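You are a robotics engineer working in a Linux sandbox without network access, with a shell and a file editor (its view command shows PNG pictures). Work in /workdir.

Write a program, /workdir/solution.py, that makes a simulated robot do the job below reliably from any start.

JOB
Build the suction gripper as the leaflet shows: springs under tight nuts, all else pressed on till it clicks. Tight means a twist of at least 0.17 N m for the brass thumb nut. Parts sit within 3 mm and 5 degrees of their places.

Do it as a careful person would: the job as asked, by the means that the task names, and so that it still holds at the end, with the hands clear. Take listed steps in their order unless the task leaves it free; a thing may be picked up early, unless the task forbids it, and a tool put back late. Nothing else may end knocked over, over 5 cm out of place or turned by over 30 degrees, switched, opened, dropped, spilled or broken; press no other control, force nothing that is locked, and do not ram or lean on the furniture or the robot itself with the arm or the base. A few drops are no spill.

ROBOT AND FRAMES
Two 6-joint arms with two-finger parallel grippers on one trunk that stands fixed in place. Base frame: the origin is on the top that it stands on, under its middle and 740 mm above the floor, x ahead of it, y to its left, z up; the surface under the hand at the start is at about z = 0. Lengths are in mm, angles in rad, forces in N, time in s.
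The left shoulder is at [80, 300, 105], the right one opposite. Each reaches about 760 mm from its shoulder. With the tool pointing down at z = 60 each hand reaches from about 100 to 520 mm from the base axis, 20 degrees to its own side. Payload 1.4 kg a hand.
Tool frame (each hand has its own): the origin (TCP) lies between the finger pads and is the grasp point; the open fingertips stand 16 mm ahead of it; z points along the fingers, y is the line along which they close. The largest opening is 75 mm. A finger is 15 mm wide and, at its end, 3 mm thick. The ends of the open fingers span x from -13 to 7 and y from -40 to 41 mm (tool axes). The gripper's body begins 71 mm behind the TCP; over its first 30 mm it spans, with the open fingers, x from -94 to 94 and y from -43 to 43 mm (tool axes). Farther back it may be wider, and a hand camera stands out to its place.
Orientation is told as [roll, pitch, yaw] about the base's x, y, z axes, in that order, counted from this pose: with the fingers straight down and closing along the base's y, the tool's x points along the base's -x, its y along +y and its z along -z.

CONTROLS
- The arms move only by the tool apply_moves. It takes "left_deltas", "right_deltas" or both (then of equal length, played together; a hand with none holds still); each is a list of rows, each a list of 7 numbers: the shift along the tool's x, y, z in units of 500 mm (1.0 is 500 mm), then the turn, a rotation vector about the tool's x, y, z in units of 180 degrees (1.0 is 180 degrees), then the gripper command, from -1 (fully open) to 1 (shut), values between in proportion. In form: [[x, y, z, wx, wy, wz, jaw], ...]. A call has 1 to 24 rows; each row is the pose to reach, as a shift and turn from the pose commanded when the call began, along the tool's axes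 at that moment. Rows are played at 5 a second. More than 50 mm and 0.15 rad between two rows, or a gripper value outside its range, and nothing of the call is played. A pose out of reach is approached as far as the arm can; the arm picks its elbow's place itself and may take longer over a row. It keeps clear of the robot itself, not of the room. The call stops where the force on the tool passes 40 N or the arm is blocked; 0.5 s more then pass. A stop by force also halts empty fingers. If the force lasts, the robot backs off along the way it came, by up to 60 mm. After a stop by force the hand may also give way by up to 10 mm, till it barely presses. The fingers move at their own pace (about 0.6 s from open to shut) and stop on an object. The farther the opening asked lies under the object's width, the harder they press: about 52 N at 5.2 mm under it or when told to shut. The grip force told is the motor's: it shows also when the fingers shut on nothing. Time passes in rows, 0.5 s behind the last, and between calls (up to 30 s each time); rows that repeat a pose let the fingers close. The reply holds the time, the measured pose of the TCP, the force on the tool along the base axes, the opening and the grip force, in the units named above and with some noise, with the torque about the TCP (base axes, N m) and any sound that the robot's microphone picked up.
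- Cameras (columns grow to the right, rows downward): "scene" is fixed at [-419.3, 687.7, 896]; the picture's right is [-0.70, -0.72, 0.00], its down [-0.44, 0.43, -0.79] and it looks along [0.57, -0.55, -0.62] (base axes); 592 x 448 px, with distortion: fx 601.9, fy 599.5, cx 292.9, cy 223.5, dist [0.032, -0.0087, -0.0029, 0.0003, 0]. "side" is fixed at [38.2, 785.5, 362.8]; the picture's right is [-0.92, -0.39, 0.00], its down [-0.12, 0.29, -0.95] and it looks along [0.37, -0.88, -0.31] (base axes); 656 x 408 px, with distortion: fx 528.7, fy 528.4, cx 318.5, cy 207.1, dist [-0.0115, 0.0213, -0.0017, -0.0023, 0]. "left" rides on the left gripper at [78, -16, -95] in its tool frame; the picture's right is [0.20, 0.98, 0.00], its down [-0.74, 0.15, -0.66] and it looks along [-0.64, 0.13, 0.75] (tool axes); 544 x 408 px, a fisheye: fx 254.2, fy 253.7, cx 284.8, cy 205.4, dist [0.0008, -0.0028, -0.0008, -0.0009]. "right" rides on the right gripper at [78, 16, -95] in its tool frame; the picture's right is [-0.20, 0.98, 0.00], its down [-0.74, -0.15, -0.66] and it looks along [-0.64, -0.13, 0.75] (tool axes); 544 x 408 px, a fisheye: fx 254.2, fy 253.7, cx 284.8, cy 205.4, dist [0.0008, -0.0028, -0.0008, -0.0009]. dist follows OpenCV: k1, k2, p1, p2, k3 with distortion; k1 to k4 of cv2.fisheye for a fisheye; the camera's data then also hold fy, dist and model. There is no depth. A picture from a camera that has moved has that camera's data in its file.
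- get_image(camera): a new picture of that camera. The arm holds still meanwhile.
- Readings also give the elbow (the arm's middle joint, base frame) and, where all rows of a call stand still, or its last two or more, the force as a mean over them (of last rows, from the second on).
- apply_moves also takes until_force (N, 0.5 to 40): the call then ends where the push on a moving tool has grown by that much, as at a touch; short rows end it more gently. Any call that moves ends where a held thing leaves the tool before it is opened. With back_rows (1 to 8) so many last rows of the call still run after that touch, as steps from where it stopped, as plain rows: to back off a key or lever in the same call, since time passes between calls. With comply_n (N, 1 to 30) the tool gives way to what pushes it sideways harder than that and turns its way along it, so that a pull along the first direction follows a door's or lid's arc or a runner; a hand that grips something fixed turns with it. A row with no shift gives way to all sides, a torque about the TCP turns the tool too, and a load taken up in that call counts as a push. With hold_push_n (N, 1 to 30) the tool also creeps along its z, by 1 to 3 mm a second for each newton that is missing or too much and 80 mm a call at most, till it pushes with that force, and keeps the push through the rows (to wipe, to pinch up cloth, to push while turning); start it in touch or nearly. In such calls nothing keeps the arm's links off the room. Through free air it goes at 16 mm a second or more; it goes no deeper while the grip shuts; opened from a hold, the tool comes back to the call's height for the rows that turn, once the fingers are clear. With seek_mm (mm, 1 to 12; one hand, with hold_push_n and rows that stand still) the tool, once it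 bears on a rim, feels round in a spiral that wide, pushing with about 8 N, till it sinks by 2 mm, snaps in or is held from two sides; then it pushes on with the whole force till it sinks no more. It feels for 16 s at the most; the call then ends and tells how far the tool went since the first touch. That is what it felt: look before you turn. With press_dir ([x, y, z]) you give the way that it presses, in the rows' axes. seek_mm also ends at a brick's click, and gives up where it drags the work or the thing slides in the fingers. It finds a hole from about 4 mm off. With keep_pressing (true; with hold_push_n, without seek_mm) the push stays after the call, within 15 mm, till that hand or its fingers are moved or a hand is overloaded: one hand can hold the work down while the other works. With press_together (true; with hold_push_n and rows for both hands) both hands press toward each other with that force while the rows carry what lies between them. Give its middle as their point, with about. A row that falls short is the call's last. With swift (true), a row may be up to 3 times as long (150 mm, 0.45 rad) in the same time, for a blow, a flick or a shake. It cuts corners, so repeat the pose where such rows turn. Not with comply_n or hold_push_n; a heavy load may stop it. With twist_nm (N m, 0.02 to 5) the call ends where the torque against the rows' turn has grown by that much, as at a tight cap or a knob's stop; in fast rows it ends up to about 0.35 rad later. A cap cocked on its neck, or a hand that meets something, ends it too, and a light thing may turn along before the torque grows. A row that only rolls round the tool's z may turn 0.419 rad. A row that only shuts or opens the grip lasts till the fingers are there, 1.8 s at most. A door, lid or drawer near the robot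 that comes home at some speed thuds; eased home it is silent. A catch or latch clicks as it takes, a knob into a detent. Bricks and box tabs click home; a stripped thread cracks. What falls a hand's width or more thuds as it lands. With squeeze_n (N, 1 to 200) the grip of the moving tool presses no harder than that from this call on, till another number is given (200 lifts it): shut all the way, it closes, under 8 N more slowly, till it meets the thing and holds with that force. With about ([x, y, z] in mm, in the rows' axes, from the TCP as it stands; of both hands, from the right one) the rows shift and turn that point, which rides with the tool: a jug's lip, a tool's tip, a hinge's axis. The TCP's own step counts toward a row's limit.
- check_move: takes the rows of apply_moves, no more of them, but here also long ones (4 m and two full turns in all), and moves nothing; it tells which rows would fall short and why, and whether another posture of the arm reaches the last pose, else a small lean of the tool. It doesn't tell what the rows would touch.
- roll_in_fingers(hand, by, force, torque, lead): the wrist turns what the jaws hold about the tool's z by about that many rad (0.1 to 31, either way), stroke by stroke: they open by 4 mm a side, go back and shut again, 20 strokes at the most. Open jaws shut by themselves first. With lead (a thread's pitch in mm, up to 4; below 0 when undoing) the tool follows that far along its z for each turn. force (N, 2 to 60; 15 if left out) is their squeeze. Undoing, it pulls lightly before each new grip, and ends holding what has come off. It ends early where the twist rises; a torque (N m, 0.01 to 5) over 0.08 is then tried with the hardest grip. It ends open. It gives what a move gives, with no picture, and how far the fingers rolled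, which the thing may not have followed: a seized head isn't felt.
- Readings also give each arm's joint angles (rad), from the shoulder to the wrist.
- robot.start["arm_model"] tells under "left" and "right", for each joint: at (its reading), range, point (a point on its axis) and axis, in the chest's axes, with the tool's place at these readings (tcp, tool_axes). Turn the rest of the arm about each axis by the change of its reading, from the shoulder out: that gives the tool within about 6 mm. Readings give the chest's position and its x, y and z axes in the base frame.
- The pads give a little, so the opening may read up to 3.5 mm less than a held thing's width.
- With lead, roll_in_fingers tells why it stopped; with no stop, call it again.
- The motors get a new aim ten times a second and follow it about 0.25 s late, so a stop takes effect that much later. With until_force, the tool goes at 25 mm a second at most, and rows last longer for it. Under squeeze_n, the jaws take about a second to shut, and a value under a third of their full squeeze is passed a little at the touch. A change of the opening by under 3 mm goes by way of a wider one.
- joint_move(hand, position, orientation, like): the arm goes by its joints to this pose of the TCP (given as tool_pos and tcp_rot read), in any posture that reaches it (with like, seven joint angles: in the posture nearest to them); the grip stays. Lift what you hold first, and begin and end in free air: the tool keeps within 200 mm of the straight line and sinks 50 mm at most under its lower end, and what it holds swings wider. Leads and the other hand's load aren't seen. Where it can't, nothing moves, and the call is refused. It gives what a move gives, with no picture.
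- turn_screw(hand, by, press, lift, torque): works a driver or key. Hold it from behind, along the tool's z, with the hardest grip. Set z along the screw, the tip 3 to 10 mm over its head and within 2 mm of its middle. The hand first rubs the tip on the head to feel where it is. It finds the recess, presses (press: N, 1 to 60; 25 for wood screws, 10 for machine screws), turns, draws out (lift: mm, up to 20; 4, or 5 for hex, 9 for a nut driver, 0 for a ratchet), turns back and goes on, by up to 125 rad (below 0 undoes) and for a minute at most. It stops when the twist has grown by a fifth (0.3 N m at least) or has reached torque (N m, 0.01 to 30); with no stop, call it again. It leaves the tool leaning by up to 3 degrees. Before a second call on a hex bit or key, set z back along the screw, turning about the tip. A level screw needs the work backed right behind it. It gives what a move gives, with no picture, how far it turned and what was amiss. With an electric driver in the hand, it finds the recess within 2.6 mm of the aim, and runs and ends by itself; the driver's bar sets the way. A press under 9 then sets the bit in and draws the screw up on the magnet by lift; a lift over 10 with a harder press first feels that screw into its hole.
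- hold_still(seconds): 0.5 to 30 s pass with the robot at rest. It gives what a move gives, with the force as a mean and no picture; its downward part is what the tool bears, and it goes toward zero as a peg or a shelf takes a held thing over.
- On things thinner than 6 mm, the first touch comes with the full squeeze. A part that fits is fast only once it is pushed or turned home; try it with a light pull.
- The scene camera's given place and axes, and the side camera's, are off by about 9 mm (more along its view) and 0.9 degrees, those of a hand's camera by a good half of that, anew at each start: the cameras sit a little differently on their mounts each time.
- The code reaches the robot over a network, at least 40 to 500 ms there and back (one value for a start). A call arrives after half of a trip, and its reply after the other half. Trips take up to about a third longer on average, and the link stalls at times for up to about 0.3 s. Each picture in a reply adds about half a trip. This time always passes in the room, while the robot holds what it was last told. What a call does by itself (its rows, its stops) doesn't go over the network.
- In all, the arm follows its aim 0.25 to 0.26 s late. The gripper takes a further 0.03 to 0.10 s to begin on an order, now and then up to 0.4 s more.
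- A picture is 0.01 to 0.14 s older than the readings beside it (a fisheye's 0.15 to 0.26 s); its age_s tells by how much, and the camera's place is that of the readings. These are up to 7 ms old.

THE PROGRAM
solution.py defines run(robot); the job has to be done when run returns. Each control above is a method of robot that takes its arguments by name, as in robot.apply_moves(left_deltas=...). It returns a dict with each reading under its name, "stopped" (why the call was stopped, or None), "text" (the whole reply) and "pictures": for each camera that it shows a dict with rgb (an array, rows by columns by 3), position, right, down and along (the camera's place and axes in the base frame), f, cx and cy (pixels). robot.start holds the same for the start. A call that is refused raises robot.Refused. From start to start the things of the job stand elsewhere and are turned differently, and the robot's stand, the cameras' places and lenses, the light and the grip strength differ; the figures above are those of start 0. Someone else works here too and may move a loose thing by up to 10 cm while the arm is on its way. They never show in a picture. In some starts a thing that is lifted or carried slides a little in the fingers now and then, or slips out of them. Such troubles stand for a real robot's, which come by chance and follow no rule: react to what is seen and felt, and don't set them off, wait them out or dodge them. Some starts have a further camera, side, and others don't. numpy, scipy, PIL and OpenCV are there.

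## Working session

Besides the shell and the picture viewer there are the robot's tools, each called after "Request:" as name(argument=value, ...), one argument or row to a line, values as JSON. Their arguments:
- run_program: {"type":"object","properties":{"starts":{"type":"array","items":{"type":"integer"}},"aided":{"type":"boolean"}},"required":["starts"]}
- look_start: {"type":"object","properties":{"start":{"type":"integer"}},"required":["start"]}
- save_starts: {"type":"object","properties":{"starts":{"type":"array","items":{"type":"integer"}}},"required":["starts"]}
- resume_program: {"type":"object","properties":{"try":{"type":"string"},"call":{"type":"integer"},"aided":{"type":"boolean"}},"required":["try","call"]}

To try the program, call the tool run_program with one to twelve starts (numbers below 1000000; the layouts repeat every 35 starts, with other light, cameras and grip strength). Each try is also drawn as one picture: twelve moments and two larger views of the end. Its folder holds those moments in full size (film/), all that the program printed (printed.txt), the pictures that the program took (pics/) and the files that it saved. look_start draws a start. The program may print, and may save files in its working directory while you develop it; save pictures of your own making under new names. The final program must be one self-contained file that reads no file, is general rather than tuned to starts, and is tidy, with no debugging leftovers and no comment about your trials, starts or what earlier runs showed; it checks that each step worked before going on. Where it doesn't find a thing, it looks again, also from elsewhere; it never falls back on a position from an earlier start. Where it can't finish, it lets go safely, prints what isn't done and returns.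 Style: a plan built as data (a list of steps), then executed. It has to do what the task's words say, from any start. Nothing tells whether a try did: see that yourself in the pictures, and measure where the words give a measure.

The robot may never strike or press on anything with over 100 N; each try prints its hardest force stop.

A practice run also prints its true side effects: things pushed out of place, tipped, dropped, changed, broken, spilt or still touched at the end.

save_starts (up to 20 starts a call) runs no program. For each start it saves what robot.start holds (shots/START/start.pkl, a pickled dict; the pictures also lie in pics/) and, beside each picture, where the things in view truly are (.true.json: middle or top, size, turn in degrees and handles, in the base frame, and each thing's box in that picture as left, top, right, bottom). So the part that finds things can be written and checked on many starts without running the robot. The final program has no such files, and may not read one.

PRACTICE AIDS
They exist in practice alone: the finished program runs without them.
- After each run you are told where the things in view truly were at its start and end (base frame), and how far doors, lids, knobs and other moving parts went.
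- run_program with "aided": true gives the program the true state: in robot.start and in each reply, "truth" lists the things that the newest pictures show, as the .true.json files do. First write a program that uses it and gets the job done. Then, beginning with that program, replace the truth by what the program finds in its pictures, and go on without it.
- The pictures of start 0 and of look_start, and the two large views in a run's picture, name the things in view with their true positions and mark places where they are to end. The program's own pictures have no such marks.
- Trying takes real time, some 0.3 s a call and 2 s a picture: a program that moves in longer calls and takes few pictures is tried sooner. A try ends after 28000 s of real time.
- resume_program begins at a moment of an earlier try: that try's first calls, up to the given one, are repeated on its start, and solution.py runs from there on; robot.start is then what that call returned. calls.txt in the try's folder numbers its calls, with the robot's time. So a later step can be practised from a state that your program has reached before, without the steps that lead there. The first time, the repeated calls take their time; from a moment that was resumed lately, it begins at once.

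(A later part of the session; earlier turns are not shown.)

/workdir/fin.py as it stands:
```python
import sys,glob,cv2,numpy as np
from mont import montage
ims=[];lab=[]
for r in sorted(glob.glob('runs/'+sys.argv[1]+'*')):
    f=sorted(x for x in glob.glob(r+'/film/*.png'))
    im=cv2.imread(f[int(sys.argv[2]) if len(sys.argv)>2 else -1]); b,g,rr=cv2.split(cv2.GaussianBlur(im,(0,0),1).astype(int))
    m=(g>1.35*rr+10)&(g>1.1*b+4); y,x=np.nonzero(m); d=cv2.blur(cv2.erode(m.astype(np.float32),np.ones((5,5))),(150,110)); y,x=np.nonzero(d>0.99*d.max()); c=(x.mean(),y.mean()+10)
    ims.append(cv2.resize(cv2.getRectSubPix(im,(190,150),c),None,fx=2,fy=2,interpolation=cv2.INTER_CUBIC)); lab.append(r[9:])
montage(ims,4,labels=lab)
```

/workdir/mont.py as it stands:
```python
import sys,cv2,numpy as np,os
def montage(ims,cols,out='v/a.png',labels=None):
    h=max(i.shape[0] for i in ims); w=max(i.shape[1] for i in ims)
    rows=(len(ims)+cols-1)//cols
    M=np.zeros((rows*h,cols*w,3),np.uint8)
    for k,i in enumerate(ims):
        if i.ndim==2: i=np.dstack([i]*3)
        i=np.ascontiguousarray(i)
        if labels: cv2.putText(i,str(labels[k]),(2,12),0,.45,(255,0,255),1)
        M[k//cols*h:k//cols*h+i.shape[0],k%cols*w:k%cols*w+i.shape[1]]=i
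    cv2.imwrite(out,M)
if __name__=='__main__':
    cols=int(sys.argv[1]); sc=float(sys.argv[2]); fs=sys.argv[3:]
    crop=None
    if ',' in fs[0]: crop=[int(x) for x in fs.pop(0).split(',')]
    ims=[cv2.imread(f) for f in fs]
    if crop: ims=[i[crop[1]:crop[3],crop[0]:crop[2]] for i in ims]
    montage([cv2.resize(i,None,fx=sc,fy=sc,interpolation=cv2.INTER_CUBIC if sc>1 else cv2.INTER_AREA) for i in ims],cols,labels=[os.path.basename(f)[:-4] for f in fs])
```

```bash
cd /workdir && md5sum solution.py sol_035.py && wc -l src/*.py && timeout 120 python3 fin.py 035; cat runs/035_start192/printed.txt | head -60; ls runs/035_start192 runs/035_start192/pics | head -30; ls runs/035_start192/pics | wc -l
```

```text
00f58b077710f389d64affa7704a249d  solution.py
00f58b077710f389d64affa7704a249d  sol_035.py
   88 src/a_head.py
  176 src/b_things.py
  455 src/c_vis.py
  175 src/d_arm.py
  271 src/e_bench.py
  270 src/f_plan.py
  521 src/g_work.py
 1956 total
Trying again, as the right arm was stopped: stopped in row 11 (right hand): the held thing left the tool; the commanded pose is now the measured one.
Trying again, as the right arm was stopped: stopped in row 18 (right hand): the held thing left the tool; the commanded pose is now the measured one.
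Trying again, as the right arm was stopped: stopped in row 13 (right hand): the held thing left the tool; the commanded pose is now the measured one.
Trying again, as the right arm was stopped: stopped in row 9 (right hand): the held thing left the tool; the commanded pose is now the measured one.
Trying again, as the left arm was stopped: stopped in row 9 (left hand): the held thing left the tool; the commanded pose is now the measured one.
Trying again, as the right arm was stopped: stopped in row 11 (right hand): the held thing left the tool; the commanded pose is now the measured one.
Trying again, as the right arm was stopped: stopped in row 3 (right hand): the held thing left the tool; the commanded pose is now the measured one.
Trying again, as the suction cup is no longer where it was.
Trying again, as the suction cup is no longer where it was.
Trying again, as the suction cup is no longer where it was.
Trying again, as the suction cup is no longer where it was.
Trying again, as the suction cup is no longer where it was.
Trying again, as there is less room round the suction cup than it seemed.
Trying again, as the suction cup is no longer where it was.
Trying again, as the suction cup is no longer where it was.
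Trying again, as the suction cup is no longer where it was.
Trying again, as the suction cup is no longer where it was.
Trying again, as the suction cup is no longer where it was.
Trying again, as the suction cup is no longer where it was.
Trying again, as the suction cup does not show between the fingers.
Giving up, as the suction cup at (45, -85) on the plate would not go on.
Not done: the suction cup at (45, -85) on the plate.
runs/035_start192:
calls.txt
film
film.png
pics
printed.txt
solution.py

runs/035_start192/pics:
000_left.json
000_left.png
000_right.json
000_right.png
000_scene.json
000_scene.png
000_side.json
000_side.png
003_left.json
003_left.png
006_left.json
006_left.png
008_left.json
008_left.png
011_left.json
011_left.png
013_left.json
013_left.png
016_left.json
016_left.png
018_left.json
672
```

View /workdir/v/a.png

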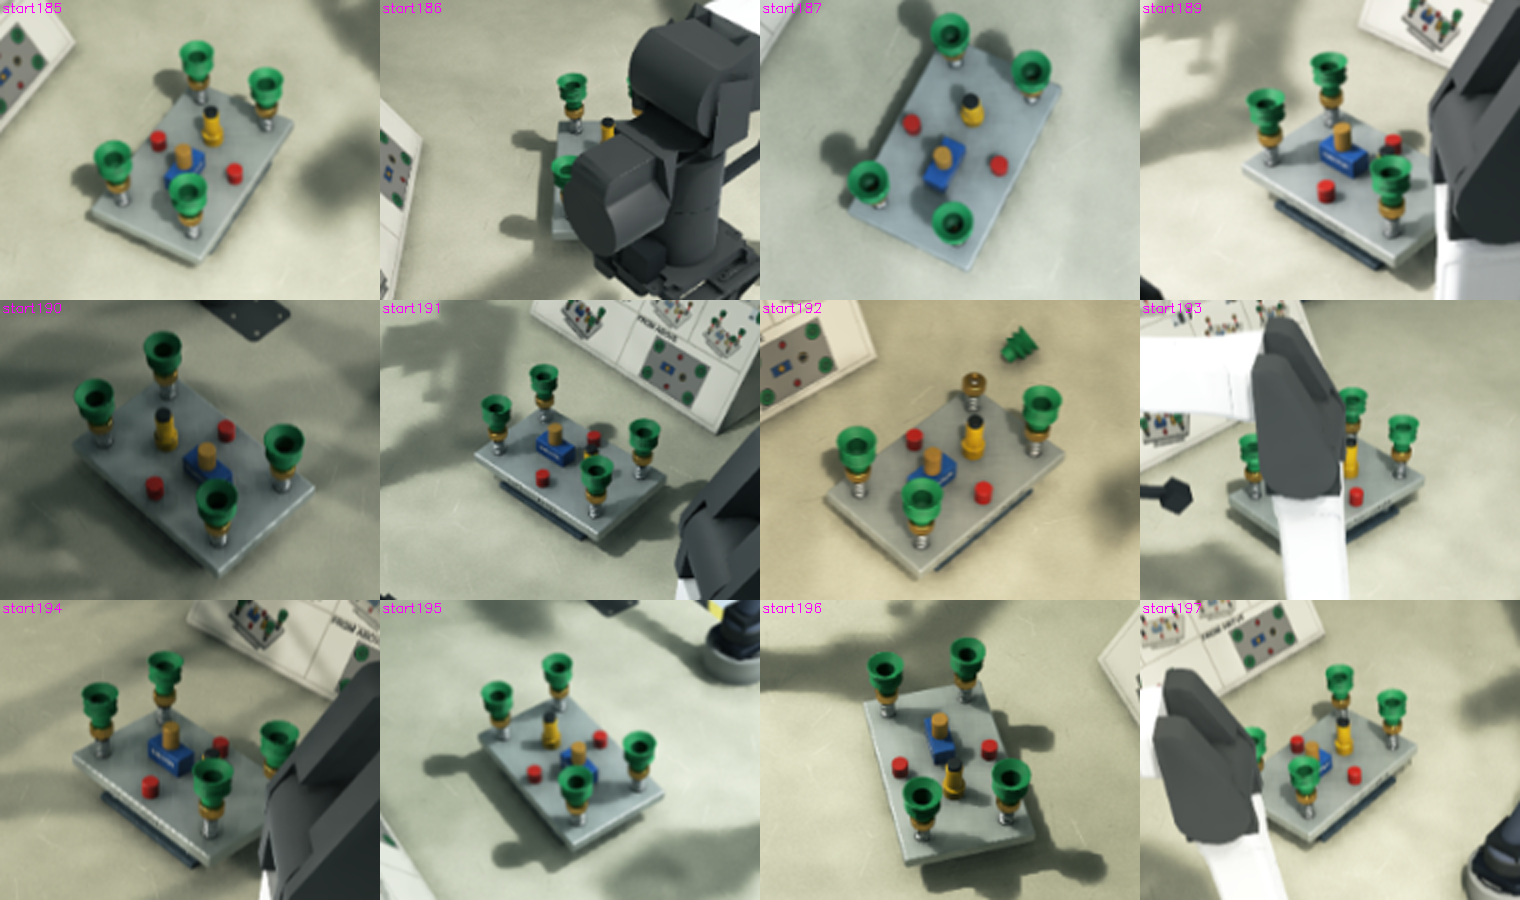

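```bash
cd /workdir && cat src/a_head.py src/b_things.py
```

```text
"""Builds the suction gripper of the leaflet with two soft arms and their hand cameras.

The arms are calibrated against their own fingers and the gripper plate, the loose parts are
mapped, and the leaflet's steps are worked off from a list. Lengths are in mm, angles in rad.
A pose is a pair (position, rotation matrix).
"""
from collections import Counter
from contextlib import suppress
from copy import copy, deepcopy
from dataclasses import dataclass
from functools import cache
from itertools import product

import cv2
import numpy as np
from scipy.spatial.transform import Rotation

cv2.setNumThreads(1)
norm = np.linalg.norm
UP = np.array([0.0, 0.0, 1.0])


class Trouble(Exception):
    """A step did not go as it should."""


class Stopped(Trouble):
    """A move ended early."""


# ---------------------------------------------------------------- geometry

def rx(a):
    c, s = np.cos(a), np.sin(a)
    return np.array([[1, 0, 0], [0, c, -s], [0, s, c]])


def ry(a):
    c, s = np.cos(a), np.sin(a)
    return np.array([[c, 0, s], [0, 1, 0], [-s, 0, c]])


def rz(a):
    c, s = np.cos(a), np.sin(a)
    return np.array([[c, -s, 0], [s, c, 0], [0, 0, 1]])


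def turn(vector):
    return cv2.Rodrigues(np.array(vector, float))[0]


def turn_of(matrix):
    return Rotation.from_matrix(matrix).as_rotvec()


def bearing(vector):
    return np.arctan2(vector[1], vector[0])


def wrap(angle, period=2 * np.pi):
    return (angle + period / 2) % period - period / 2


def chain(a, b):
    return a[0] + a[1] @ b[0], a[1] @ b[1]


def invert(pose):
    return -pose[1].T @ pose[0], pose[1].T


def raised(pose, height, aside=0.0):
    return pose[0] + height * UP + aside, pose[1]


def lathe(*rings):
    """Corner points of a convex solid of revolution, from (radius, height) pairs."""
    angles = np.linspace(0, 2 * np.pi, 32, endpoint=False)
    return np.array([(r * np.cos(a), r * np.sin(a), z) for r, z in rings for a in angles])


def block(length, width, bottom, top, bevel=0.0):
    """Corner points of a box."""
    half = np.array([length, width, top - bottom]) / 2 - bevel
    corners = [signs * (half + bevel * axis) for signs in product((-1, 1), repeat=3) for axis in np.eye(3)]
    return np.unique(corners, axis=0) + (0, 0, (bottom + top) / 2)


# ---------------------------------------------------------------- the kit

@dataclass(frozen=True, eq=False)
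class Kind:
    """A sort of thing. Its origin is the middle of its underside."""
    name: str
    colour: str
    solids: list          # convex pieces
    radius: float
    height: float
    width: float = 0.0    # across the fingers
    pinch: float = 0.0    # height at which the fingertips hold it
    falls: tuple = ()     # attitudes other than upright in which it can rest
    marks: tuple = ()     # what tells its ends apart: colour, height, and whether it faces up or down
    coloured: float = 99  # height up to which its outline has its colour
    squeeze: float = 35   # N


UPRIGHT, LEANING, LYING, UPSIDE_DOWN = np.eye(3), ry(0.55), ry(np.pi / 2), ry(np.pi)
SOCKET = ("hole", 0, -1)

KEY = Kind("key", "blue", [block(32, 10, 5.5, 7)], 17, 7)
PEG = Kind("peg", "yellow", [lathe((6, 0), (6, 8.5), (5.5, 9))], 6, 9)
PORT = Kind("port", "yellow", [lathe((4, 0), (4, 6.8), (2.8, 8))], 4, 8)
TIP = Kind("stud tip", "yellow", [lathe((3, 0), (3, 7), (2, 8))], 4, 8)

CAP = Kind("blanking cap", "red", [lathe((8.5, 0), (9, 1), (9, 17), (7.8, 18))], 9, 18, 18, 5,
           (LYING, UPSIDE_DOWN), (SOCKET,))
EJECTOR = Kind("vacuum ejector", "blue", [block(50, 24, 0, 24, 1)], 28, 32, 24, 7,
               (rx(np.pi / 2), LYING, ry(2.78)), (("yellow", 30, 1),))
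SILENCER = Kind("silencer", "yellow", [lathe((8.3, 0), (9, 1), (9, 25), (8, 26))], 9, 26, 18, 7,
                (LYING, UPSIDE_DOWN), (SOCKET,), squeeze=21)
PROBE = Kind("box probe", "yellow", [lathe((11, 0), (12, 1), (12, 13)), lathe((9, 12), (9, 48.5), (5.5, 52))],
             12, 52, 18, 20, (ry(1.64),), coloured=42)
SPRING = Kind("spring", "dark", [lathe((8.2, 0), (8.2, 2)), lathe((7.2, 1), (7.2, 25)), lathe((8.2, 24), (8.2, 26))],
              8.5, 26, 16, 7, (LYING,), squeeze=28)
NUT = Kind("brass thumb nut", "yellow",
           [lathe((8, 0), (8, 5)), lathe((11.5, 2.8), (12.4, 3.8), (12.4, 15), (11.5, 16))],
           12.5, 16, 25, 4, (LYING, UPSIDE_DOWN), (SOCKET, ("hole", 16, 1)))
CUP = Kind("suction cup", "green", [lathe((9.5, 0), (9.5, 14)), lathe((9, 8.5), (16.8, 13.5), (16.8, 25), (11, 29)),
                                    lathe((11, 28), (18.3, 37.4))], 18, 38, 36, 12, (LEANING, LYING, UPSIDE_DOWN))
KIT = {CAP: 2, EJECTOR: 1, SILENCER: 1, PROBE: 1, SPRING: 4, NUT: 4, CUP: 4}

PLATE_HALF, FOOT_HALF = np.array([68.0, 108.0]), np.array([60.0, 75.0])
PLATE_BOTTOM, PLATE_TOP = 35.0, 50.0
STUD_TOP = 102.0
EJECTOR_TOP = PLATE_TOP + 24
SPRING_TOP = PLATE_TOP + SPRING.height
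THREAD_LENGTH, THREAD_PITCH, TIGHT = 7.5, 1.25, 0.17
STUDS = ((45, 85), (45, -85), (-45, 85), (-45, -85))
PORTS = ((50, 0), (-50, 0))
KEY_AT, PEG_AT = (0, 24), (0, -38)
FITTINGS = ([(KEY, (*KEY_AT, PLATE_TOP)), (PEG, (*PEG_AT, PLATE_TOP))]
            + [(PORT, (*at, PLATE_TOP)) for at in PORTS]
            + [(TIP, (*at, STUD_TOP - TIP.height)) for at in STUDS])


# ---------------------------------------------------------------- the arm's build

DOWN = np.diag([-1.0, 1.0, -1.0])
JOINT_MIN = np.array([-2.583, -1.536, 0.38, -1.536, 0.035, -2.059])
JOINT_MAX = np.array([3.019, 2.059, 3.054, 1.536, 3.107, 2.059])
UPPER_ARM, FOREARM, FOREARM_BEND = 264.07, np.hypot(245, 60), np.arctan2(60, 245)
WRIST, HAND, TCP_OFFSET, MOTOR_RADIUS = 74.0, 166.27, 44.0, 32.0
FULL_GAP, EMPTY_GAP, FINGER_END = 75.0, 9.5, 16.0
# Sections through a finger: z, front x, back x, and y of the inner, outer front and outer back edge.
FINGER = np.array([(16, 5.9, -6.1, 0.0, 2.8, 2.0), (-10.5, 5.8, -29.3, 0.75, 7.5, 4.0),
                   (-45, 6.0, -61.3, 3.2, 21.6, 6.0), (-62, 6.0, -77.0, 4.4, 24.0, 22.0)])


def shoulder(side):
    """The point of the first joint's axis at shoulder height; side is 1 (left) or -1 (right)."""
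    return np.array([60.0, 300.0 * side, 105.0])


def forward(q, side):
    R = rz(-side * q[0])
    p = shoulder(side) + 20 * R[:, 0]
    R = R @ ry(q[1])
    p = p + UPPER_ARM * R[:, 2]
    R = R @ ry(q[2] - np.pi / 2)
    p = p + R @ (245, 0, 60)
    R = R @ ry(q[3] - np.pi / 2)
    p = p - WRIST * R[:, 2]
    R = R @ rx(side * (q[4] - np.pi / 2)) @ rz(side * q[5])
    return p + R @ (-TCP_OFFSET, 0, -HAND), R @ DOWN


def inverse(pose, side):
    """Joint angles of a pose. One that is too far away gives a stretched elbow, out of its range."""
    p, R = pose
    w = p - TCP_OFFSET * R[:, 0] - HAND * R[:, 2] - shoulder(side)
    azimuth = np.arctan2(w[1], w[0])
    M = rz(-azimuth) @ R @ DOWN
    pitch, roll, spin = np.arctan2(M[0, 2], M[2, 2]), -np.arcsin(M[1, 2]), np.arctan2(M[1, 0], M[1, 1])
    r = np.hypot(w[0], w[1]) - 20 + WRIST * np.sin(pitch)
    z = w[2] + WRIST * np.cos(pitch)
    bend = np.arccos(min(1, max(-1, (r * r + z * z - UPPER_ARM ** 2 - FOREARM ** 2) / (2 * UPPER_ARM * FOREARM))))
    upper = np.arctan2(r, z) - np.arctan2(FOREARM * np.sin(bend), UPPER_ARM + FOREARM * np.cos(bend))
    elbow = bend + FOREARM_BEND
    return np.array([-side * azimuth, upper, elbow, pitch - upper - elbow + np.pi,
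                     side * roll + np.pi / 2, side * spin])


def joint_room(q):
    """How far the joint nearest to an end of its range is from it."""
    return min((q - JOINT_MIN).min(), (JOINT_MAX - q).min())


def fingertips(pose):
    return pose[0] + FINGER_END * pose[1][:, 2]


def finger_solids(gap, side):
    rings = [np.array([(front, inner, z), (front, outer, z), (back, rear, z), (back, inner, z)])
             for z, front, back, inner, outer, rear in FINGER]
    return [(np.vstack(pair) + (0, gap / 2, 0)) * (1, side, 1) for pair in zip(rings, rings[1:])]


@cache
def hand_points(gap, side):
    """Points all over the fingers, the gripper's body and the camera with its boom, in the tool's frame."""
    points = []
    for z in np.r_[16:-30:-6, -32:-63:-10]:
        front, back, inner, outer, rear = (np.interp(-z, -FINGER[:, 0], column) for column in FINGER.T[1:])
        for share in np.linspace(0, 1, int((front - back) / 12) + 2):
            points += [(front + share * (back - front), way * (gap / 2 + y), z)
                       for way in (1, -1) for y in (inner, outer + share * (rear - outer))]
    points += product(np.linspace(-94, 6, 8), np.linspace(-48, 48, 7), (-68,))
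    points += product((-94, -44, 6), np.linspace(-48, 48, 5), (-110, -160))
    points += product((24, 43, 62, 78, 94), np.array([-16, 0, 16]) - 16 * side, (-78, -112))
    return np.array(points, float)


def wrist_motor(q, side):
    """Points along the axis of the motor that stands out ahead of the wrist."""
    p, R = forward(q, side)
    ahead = rz(-side * q[0]) @ ry(q[1:4].sum() - np.pi)[:, 0]
    return p - R @ (TCP_OFFSET, 0, HAND) + np.outer((-10, 15, 40, 60), ahead)


def body_room(q, side, gap):
    """How far the hand is from its own arm's base and upper arm."""
    p, R = forward(q, side)
    points = (hand_points(gap, side) @ R.T + p - shoulder(side)) @ rz(-side * q[0])
    base = np.hypot(np.hypot(points[:, 0], points[:, 1]), np.maximum(points[:, 2], 0)) - 72
    points = (points - (20, 0, 0)) @ ry(q[1])
    link = np.hypot(np.hypot(points[:, 0], points[:, 1]), np.minimum(points[:, 2], 0)) - 60
    return min(base.min(), link.min())


def attitude(yaw, lean):
    """The tool pointing down, or by lean towards the direction yaw, with its fingers closing level."""
    return rz(yaw) @ ry(-lean) @ DOWN


def resting(kind, place, R):
    """The pose of a part that has an attitude, its middle over a place, and its lowest point at that height."""
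    middle = R[:, 2] * kind.height / 2
    return place - (*middle[:2], (np.vstack(kind.solids) @ R[2]).min()), R


def heading(side, p):
    return bearing(p[:2] - shoulder(side)[:2])


def distance(side, p):
    return norm(p[:2] - shoulder(side)[:2])


def slope(function, x, step=1e-4):
    """Value and Jacobian of a function."""
    value = function(x)
    return value, np.array([(function(x + step * e) - value) / step for e in np.eye(len(x))]).T
```

```bash
cd /workdir && cat src/g_work.py
```

```text
# ---------------------------------------------------------------- where to look from

# Heading towards the middle of the bench, distance from the arm's base, height.
SURVEY = ((-0.15, 380, 180), (0.45, 380, 180), (1.0, 380, 180), (1.15, 190, 175), (0.1, 190, 175),
          (-0.95, 190, 175), (-0.7, 380, 180))
FAR_SURVEY = ((-0.9, 445, 165), (-0.4, 445, 165), (0.1, 445, 165), (0.6, 445, 165), (1.0, 445, 165),
              (1.35, 230, 175, 1.2), (-1.5, 250, 175))
PARKED = (-0.7, 250, 175)
# Forward and sideways of the plate's middle, height, spin.
OVER_PLATE = ((-10, 30, 165, -1.2), (20, -40, 165, -0.4), (-60, 30, 165, 0), (30, 20, 165, 0.4), (-10, -30, 165, 1.2))
BESIDE_PLATE = ((0, -125), (85, -55), (85, 55), (0, 125), (-85, 55), (-85, -55))


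def lookout(side, inward, far, height, spin_inward=0.0):
    outward = rz(-side * inward)
    return shoulder(side) * (1, 1, 0) + outward @ (far, 0, height), outward @ attitude(-side * spin_inward, 0)


def overlook(side, target, ahead, aside, height, spin):
    """A pose over a place, as far as the arm reaches."""
    p = target + rz(heading(side, target)) @ (ahead, aside, 0)
    return lookout(side, -side * heading(side, p), np.clip(distance(side, p), 180, 460), height, -side * spin)


def circle(side, target, bench):
    """Poses that show a place from several sides, each as low as there is room for."""
    for spin in (-1.6, -0.8, 0, 0.8, 1.6):
        for height in (85, 110, 135, 155, 175):
            p, R = overlook(side, target, -40 * np.cos(spin), -40 * np.sin(spin), height, spin)
            points = hand_points(FULL_GAP, side) @ R.T + p
            if min(bench.gaps(points, bench.posts()).min() - 18, bench.leaflet_gaps(points).min()) > 0:
                yield p, R
                break


# ---------------------------------------------------------------- the work

class Builder:
    ATTEMPTS = 14
    DIP = 1.3    # a part that sinks this far may have found its pin

    def __init__(self, robot):
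        self.calibration = Calibration({1: read_mount(robot.start, "left"), -1: read_mount(robot.start, "right")})
        self.bench = Bench(self.calibration)
        self.sounds = Counter()
        self.arms = [Arm(robot, side, self.calibration, self.sounds) for side in (1, -1)]
        self.planner = Planner(self.bench, self.arms)
        self.arm = None     # the one at work
        self.held = None    # the part in its fingers
        self.grip = None    # that part's pose in the tool's frame
        self.goal = None    # the pose that it is being taken to
        self.snaps = 0      # how many clicks were heard before it was brought to its pin

    # ------------------------------------------------------------ moving

    def use(self, arm):
        """Changes arms. The one that has waited may have lost its aim when the other was stopped."""
        if self.arm is not arm:
            if self.arm:
                self.travel(lookout(self.arm.side, *PARKED))
            if arm:
                arm.regain()
            self.arm = arm

    def safe_height(self):
        return max(self.bench.top + (46 if self.held else 30), 145)

    def travel(self, pose):
        self.arm.travel(pose, self.safe_height())

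    def rise(self):
        self.arm.glide(raised(self.arm.pose, max(self.safe_height() - self.arm.pose[0][2], 0)), 15)

    # ------------------------------------------------------------ looking

    def placed(self, view):
        view.prepare(self.calibration.mount(view.side))
        view.camera = self.calibration.camera(view)
        return view

    def take_in(self, view):
        """Places a picture's camera, correcting the calibration by the fittings in view."""
        screens = [(self.held.kind.solids, chain(self.arm.pose, self.grip))] if self.held else []
        self.calibration.observe(self.placed(view).behind(screens), self.bench.fittings())
        view.camera = self.calibration.camera(view)
        return view

    def look(self):
        return self.take_in(self.arm.look())

    def pictures(self, arm, poses):
        """Takes a picture from each of some poses, or from as near to it as the arm gets."""
        self.use(arm)
        for pose in poses:
            arm.opening = FULL_GAP
            with suppress(Stopped):
                self.travel(pose)
            yield arm.look()

    def look_from(self, arm, poses):
        return [self.take_in(view) for view in self.pictures(arm, poses)]

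    def over_plate(self, arm):
        return [overlook(arm.side, self.calibration.on_plate((0, 0, 0))[0], *place) for place in OVER_PLATE]

    def survey(self):
        """Finds the cameras' mounts, the plate, the arms' errors and the loose parts."""
        views = []
        for arm in self.arms:
            own = list(self.pictures(arm, [lookout(arm.side, *place) for place in SURVEY]))
            self.calibration.set_mount(arm.side, *fit_mount(own, self.calibration.mounts[arm.side]))
            views += own
        self.find_plate(views)
        for arm in reversed(self.arms):
            views += map(self.placed, self.pictures(arm, self.over_plate(arm)))
            self.calibrate([view for view in views if view.side == arm.side])
        self.bench.update([self.placed(view) for view in views])

    def find_plate(self, views):
        """Finds the plate's rough place, in some pictures or else in further ones."""
        for far, inward, arm in product((300, 400), (0.7, 0.2, 1.0, 0.45), self.arms):
            if self.calibration.lock_on(map(self.placed, views)):
                return
            views = self.pictures(arm, [lookout(arm.side, inward, far, 165)])
        raise Trouble("the gripper plate was not found")

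    def calibrate(self, views):
        """Takes in an arm's first pictures, beginning with the one that shows the plate best."""
        best = self.calibration.lock_on(views)
        if not best:
            raise Trouble("the plate could not be made out in a hand camera's pictures")
        for view in sorted(views, key=lambda view: norm(view.q - best.q)):
            self.take_in(view)

    def round_about(self, place):
        """The arm and the poses to see a place from several sides."""
        arm = min(self.arms, key=lambda arm: distance(arm.side, place) - 60 * (arm is self.arm))
        return arm, circle(arm.side, place, self.bench)

    def tours(self):
        """Arms and their poses that between them show the whole table, beginning under the hand."""
        arms = sorted(self.arms, key=lambda arm: arm is not self.arm)
        yield self.round_about(self.arm.pose[0])
        for arm in arms:
            yield arm, [lookout(arm.side, *place) for place in SURVEY]
        for arm in reversed(arms):
            yield arm, self.over_plate(arm)
        for arm in arms:
            yield arm, [lookout(arm.side, *place) for place in FAR_SURVEY]
        for at in BESIDE_PLATE:
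            yield self.round_about(self.calibration.on_plate((*at, 0))[0])

    def confirm(self, kind):
        """Takes a closer look at the parts of a kind that have only been glimpsed. Returns how many are loose."""
        for look_again in (True, True, True, False):
            for glimpsed in [part for part in self.bench.loose(kind) if not part.sure]:
                self.bench.forget(glimpsed)
                if look_again:
                    self.bench.update(self.look_from(*self.round_about(glimpsed.middle)))
                    for part in self.bench.loose(kind):
                        part.sure |= norm((part.middle - glimpsed.middle)[:2]) < 50
        return len(self.bench.loose(kind))

    def look_for(self, kind, wanted, tours):
        """Goes on tours until so many loose parts of a kind are known. Tells whether they are."""
        for arm, poses in tours:
            if self.confirm(kind) >= wanted or kind not in self.bench.missing():
                return True
            self.bench.update(self.look_from(arm, poses))
        return self.confirm(kind) >= wanted

    def search(self, kind):
        """Looks round for a part of a kind that has just gone missing, or for any if none is known."""
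        bench, wanted, first = self.bench, 1, self.tours()
        if kind in bench.mislaid:
            wanted, first = 1 + sum(part.sure for part in bench.loose(kind)), [next(first)]
        if not self.look_for(kind, wanted, first):
            bench.upset.setdefault(kind, UP)
            self.look_for(kind, wanted, self.tours())
        if not self.look_for(kind, 1, self.tours()):
            raise Trouble(f"no {kind.name} was found")
        bench.mislaid.discard(kind)

    def is_seen(self, part, views):
        """Whether one of some pictures shows a part at its pose."""
        for view in views:
            fit = view.behind(self.bench.in_front(part, view)).spot(part.kind, part.pose, 8)[1]
            if fit.visible > 0.4 and fit.support > 0.45:
                return True
        return False

    def all_round(self, part):
        """Pictures of a part, from here and then, as far as they are asked for, from other sides."""
        yield self.look()
        for view in self.pictures(self.arm, circle(self.arm.side, part.middle, self.bench)):
            yield self.take_in(view)

    # ------------------------------------------------------------ picking up and setting down

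    def approach(self, carry):
        """Brings the open fingers round a part, correcting its place by two looks on the way."""
        arm, part, bench = carry.arm, carry.part, self.bench
        on_part = chain(invert(part.pose), carry.grasp)
        self.use(arm)
        arm.opening = carry.opening
        self.travel(raised(carry.grasp, 58, bench.way_out(carry.grasp)))
        bench.update([self.look()])
        if part not in bench.parts:
            raise Trouble(f"the {part.kind.name} is no longer where it was")
        grasp = chain(part.pose, on_part)
        if self.planner.cost(arm, grasp, carry.opening, bench.posts(part), 0) == np.inf:
            raise Trouble(f"there is less room round the {part.kind.name} than it seemed")
        out = bench.way_out(grasp)
        arm.settle(raised(grasp, part.top - fingertips(grasp)[2] + 7, out), 2.5)
        view = self.look().behind(bench.screens(part.level))
        pose, fit = locate(view.up_close(), part, 12)
        if fit.visible > 0.5 and fit.support < 0.35 and locate(view, part, 12)[1].support < 0.5:
            bench.forget(part)
            raise Trouble(f"the {part.kind.name} does not show between the fingers")
        if fit.support > 0.45:
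            part.pose, grasp = pose, chain(pose, on_part)
        if out.any():
            arm.glide(raised(grasp, 0, out), 6)
        arm.settle(grasp, 1.8, 6)

    def pick(self, carry):
        arm, part = carry.arm, carry.part
        self.planner.failed.append(carry.grasp)
        self.approach(carry)
        arm.set_opening(0, 5, squeeze_n=part.kind.squeeze)
        grip, width = centred(chain(invert(arm.pose), part.pose), part.kind)
        if not width - 7 < arm.gap < width + (3 if carry.final else 11):
            self.bench.lose(part, part.pose[1][:, 2])
            self.bench.mirages += [part.middle] * (arm.gap < 3)
            raise Trouble(f"the fingers closed to {arm.gap} mm on the {part.kind.name}")
        self.planner.failed.pop()
        self.held, self.grip, self.goal = part, grip, carry.goal
        self.grip = first_grip(self.look().behind(self.bench.screens(part.level)).up_close(), part.kind, grip)
        out = self.bench.way_out(arm.pose)
        if out.any():
            arm.glide(raised(arm.pose, 2, out), 6)
        arm.glide(raised(arm.pose, 30, self.bench.off_plate(part)), 10)

    def check_held(self):
        if self.arm.gap < EMPTY_GAP:
            raise Trouble(f"the {self.held.kind.name} has slipped out of the fingers")

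    def check_grip(self, slight=0.1):
        """Checks that the part is still between the fingers, and where."""
        self.check_held()
        self.grip = later_grip(self.look().up_close(), self.held.kind, self.grip, slight)

    def release(self, width=0):
        """Relaxes the arm and opens the fingers, if they are shut, round what they hold or a given width."""
        arm, self.held = self.arm, None
        if arm.opening == 0:
            with suppress(Stopped):
                arm.play([arm.q])
            arm.set_opening(min(max(arm.gap, width) + 15, FULL_GAP))

    def landing(self):
        """The tool's pose that rests the held part at its goal, as nearly so as the hand can lean."""
        kind, (p, R) = self.held.kind, self.goal
        place = (*(p + R[:, 2] * kind.height / 2)[:2], p[2] + (np.vstack(kind.solids) @ R[2]).min())
        tool = R @ self.grip[1].T
        lean = np.arctan2(-tool[2, 0], -tool[2, 2])
        tool = tool @ ry(lean - np.clip(lean, LEAN_BACK, max(Planner.LEANS)))
        return chain(resting(kind, np.array(place), tool @ self.grip[1]), invert(self.grip))

    def set_down(self):
        part = self.held
        self.travel(raised(self.landing(), 25))
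        self.check_grip()
        self.arm.glide(raised(self.landing(), -3), 6)
        self.release()
        self.bench.upset[part.kind] = self.goal[1][:, 2]
        if not part.upright:
            self.bench.forget(part)
        part.pose, part.seen_from = self.goal, Part.seen_from
        part.relays += 1

    # ------------------------------------------------------------ putting parts on

    def holding(self, height, offset=(0, 0)):
        """The tool's pose that has the held part at some height over its goal."""
        return chain((self.goal[0] + (*offset, height), self.goal[1]), invert(self.grip))

    def off(self):
        """Where the held part is, counted from its goal."""
        return chain(self.arm.pose, self.grip)[0] - self.goal[0]

    def take_aim(self, step, slight):
        """Looks at the held part over its pin. Returns by how much that changes where it is thought to be."""
        before, attitude_before = self.off(), self.grip[1]
        self.check_grip(slight)
        self.goal = self.calibration.on_plate(step.seat)[0], self.goal[1]
        pinch = chain(invert(self.grip), (FINGER_END * UP, UPRIGHT))[0][2]
        if abs(pinch - step.kind.pinch - 1) > 6.5 or norm(turn_of(attitude_before.T @ self.grip[1])) > 0.05:
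            raise Trouble(f"the {step.kind.name} has shifted in the fingers")
        return (self.off() - before)[:2]

    def push(self, first, last, wiggle=0.0):
        """Presses the held part down with a growing force, wiggling it to help it over an edge."""
        off = self.off()
        q = self.arm.joints(self.holding(off[2] - 1, off[:2]))
        forces = [wiggle * np.sin(k * np.pi / 3) * rz(self.arm.reply["t"] + 0.26 * k)[:, 0] - force * UP
                  for k, force in enumerate(np.linspace(first, last, 13 if wiggle else 3))]
        self.arm.play([q + self.arm.strain(q, self.grip[0], force) for force in forces + forces[-1:] * 2])
        self.check_held()

    def has_sunk(self, landed, depth):
        """Whether the held part has gone down by some depth since it landed, and not by sliding off its pin."""
        off = self.off()
        astray = norm((off - landed)[:2]) > 2.8 and norm(off[:2]) > 3.5
        return off[2] < landed[2] - depth and not astray

    def press(self, step, landed):
        """Presses the held part on, the harder the farther it sinks. Tells whether it has clicked."""
        for depth, forces in ((self.DIP, (9, 15)), (2.5, (10, 18, 3.0)), (6.0, (18, 26))):
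            if self.sounds["snap"] == self.snaps and self.has_sunk(landed, depth):
                self.push(*forces)
        return self.sounds["snap"] > self.snaps

    def lower(self, step, landed):
        """Slides the held part down its stud, past the shoulder under the tip. Tells whether it is on."""
        past = TIP.height + 3.5
        for depth in (self.DIP, 4, 5, 5):
            if self.has_sunk(landed, depth) and not self.has_sunk(landed, past):
                self.push(3, 9, 3.5)
        is_on = self.has_sunk(landed, 5)
        if self.has_sunk(landed, past):
            self.arm.glide(self.holding(THREAD_LENGTH if step.kind is NUT else 2, self.off()[:2]), 7)
        return is_on

    def dab(self, step, go_on):
        """Dabs the held part around the top of its pin until go_on, which takes it from there, succeeds."""
        arm, rests, bias, doubtful = self.arm, [], np.zeros(2), False
        self.travel(self.holding(step.pin + 16))
        for count in range(26):
            if count % 6 == 0 or doubtful:
                if count:
                    arm.glide(self.holding(step.pin + 16, self.off()[:2]), 8)
                change = self.take_aim(step, 0.1 if count > 5 else 0.2)
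                rests = [rest + (*change, 0) for rest in rests]
            # Where it has rested lower than elsewhere, it may have been in the hole's mouth.
            top = max([step.pin] + [rest[2] for rest in rests])
            offset = likeliest_offset([rest[:2] for rest in rests if rest[2] > top - self.DIP])
            arm.follow([arm.joints(self.holding(top + height, offset - bias)) for height in (7, 7, 4, 1.5, -1)])
            landed = np.r_[self.off()[:2], top]
            bias += 0.3 * (landed[:2] - offset)
            self.push(3, 9, 2.2)
            if go_on(step, landed):
                return
            height = self.off()[2]
            rests.append(landed if height < top - self.DIP else np.r_[landed[:2], height])
            doubtful = height < top - 4
        raise Trouble(f"the {step.kind.name} did not go over its pin")

    def put_on(self, step):
        """Leaves the held part on its pin. One that slips out right over it may be on, too."""
        part, self.snaps = self.held, self.sounds["snap"]
        try:
            self.dab(step, self.press if step.fastening == "click" else self.lower)
        except Trouble:
            if self.sounds["snap"] == self.snaps and (self.arm.gap > EMPTY_GAP or norm(self.off()[:2]) > 5):
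                raise
        part.pose, part.seat = self.goal, step.seat
        self.release()

    # ------------------------------------------------------------ making parts fast

    def check_spring(self, spring):
        """Makes sure that a spring has slid down. One that is perched on its stud is to be taken again."""
        perched = Part(SPRING, raised(spring.pose, STUD_TOP - TIP.height - PLATE_TOP))
        for view in self.all_round(spring):
            if self.is_seen(spring, [view]):
                return
            if self.is_seen(perched, [view]):
                self.bench.parts.append(perched)
                break
        self.bench.lose(spring)
        raise Trouble("the spring is not down on its stud")

    def bears_twist(self, pose, margin):
        """Grips a nut afresh and twists it. Tells whether it is tight, with a margin for the wrist's friction."""
        arm = self.arm
        self.release(NUT.width + 5)
        arm.settle(pose, 1.5)
        arm.set_opening(0, 5, squeeze_n=50)
        q = arm.q
        for twist in (0.75, 1.0, 1.25, 1.5):
            arm.play([q + arm.strain(q, PAD, 0 * UP, twist)] * 3)
            if arm.twist > TIGHT + margin:
                return arm.gap > NUT.width - 7
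        return False

    def screw(self, nut):
        """Turns a nut down, stroke by stroke, until it is tight."""
        arm, poses = self.planner.stroke(nut)
        self.use(arm)
        arm.opening = NUT.width + 20
        self.travel(raised(poses[0], 30))
        self.look()
        arm.glide(poses[0], 10)
        stroke = np.array([arm.joints(pose) for pose in poses])
        whole_turn, margin = 2 * np.pi * THREAD_LENGTH / THREAD_PITCH, 0.14
        for _ in range(int(2 * whole_turn / abs(stroke[0, 5] - stroke[-1, 5]))):
            try:
                arm.opening = 0
                arm.follow([*[arm.q] * 3, *stroke[1:]], 3, -2 * UP, swift=True, squeeze_n=32, twist_nm=TIGHT)
                stiff = arm.twist > TIGHT or arm.gap < EMPTY_GAP
            except Stopped:
                stiff = True
            if stiff and self.bears_twist(poses[len(poses) // 2], margin):
                self.release()
                return
            # Weak fingers slip on a tight nut before they reach the full margin.
            margin = max(margin - 0.02, 0.07) if stiff else 0.14
            if arm.gap < EMPTY_GAP:
                self.bench.lose(nut)
                raise Trouble("the nut is not on its stud")
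            arm.opening = NUT.width + 20
            arm.follow([arm.q, arm.q, *stroke[norm(stroke - arm.q, axis=1).argmin()::-1]], 1, swift=True)
        raise Trouble("the nut did not come tight")

    def press_home(self, part):
        arm, pose, opening = self.planner.top_press(part)
        self.use(arm)
        self.travel(raised(pose, 50))
        if not self.is_seen(part, self.all_round(part)):
            self.bench.lose(part)
            raise Trouble(f"the {part.kind.name} has come off")
        arm.opening = opening
        self.travel(raised(pose, 25))
        arm.settle(raised(pose, 14), 1.5)
        arm.glide(pose, 5)
        arm.play([arm.q + arm.strain(arm.q, PAD, -force * UP) for force in (8, 14, 20, 24, 24, 24)])
        self.rise()

    def check_clicks(self, near):
        """Every pressed part must have clicked once more than it has popped. If not, presses on one after another."""
        pressed = [part for part in self.bench.parts if part.seat and part.kind not in (SPRING, NUT)]
        suspects = sorted(pressed, key=lambda part: (norm(np.subtract(part.seat, near)[:2]), part.seat[2]))
        while self.sounds["snap"] - self.sounds["pop"] < len(pressed):
            if not suspects:
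                raise Trouble("a pressed part has not clicked home")
            self.press_home(suspects.pop(0))

    # ------------------------------------------------------------ working off the plan

    def fetch(self, step):
        """Takes a part to a step's seat, or to where it can be taken there from."""
        carry = self.planner.choose(step)
        self.pick(carry)
        if carry.final:
            self.put_on(step)
        else:
            self.set_down()
        self.rise()

    def make_fast(self, step, part):
        if step.fastening == "slide":
            self.check_spring(part)
        if step.fastening == "screw":
            self.screw(part)
            self.rise()
        self.check_clicks(step.seat)
        part.fast = True

    def recover(self):
        """Gets the hand free and clear after trouble."""
        part = self.held
        for _ in range(3):
            if self.held and self.arm.gap > EMPTY_GAP:
                self.goal = self.planner.refuge(self.arm, part, self.grip, self.goal[1])
                with suppress(Trouble):
                    self.set_down()
        if part:
            self.bench.lose(part, 0 * UP if self.held else self.goal[1][:, 2])
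        for action in (self.release, self.rise):
            with suppress(Trouble):
                action()

    def undone(self, steps):
        return [step for step in steps if not (self.bench.at(step.seat) and self.bench.at(step.seat).fast)]

    def work_off(self, steps):
        """Always works on the first step that is not done, and gives up on one that has had its attempts."""
        attempts = Counter()
        while self.undone(steps):
            step = self.undone(steps)[0]
            attempts[step] += 1
            if attempts[step] > self.ATTEMPTS:
                raise Trouble(f"the {step} would not go on")
            part = self.bench.at(step.seat)
            if not part:
                self.search(step.kind)
            try:
                if part:
                    self.make_fast(step, part)
                else:
                    self.fetch(step)
            except Trouble as trouble:
                print(f"Trying again, as {trouble}.")
                self.recover()


def run(robot):
    builder = Builder(robot)
    steps = leaflet_steps(builder.bench)
    try:
        builder.survey()
        steps = leaflet_steps(builder.bench)
        builder.work_off(steps)
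        print("The gripper is built.")
    except Trouble as trouble:
        print(f"Giving up, as {trouble}.")
        for step in builder.undone(steps):
            print(f"Not done: the {step}.")
    with suppress(Trouble):
        builder.use(None)
```

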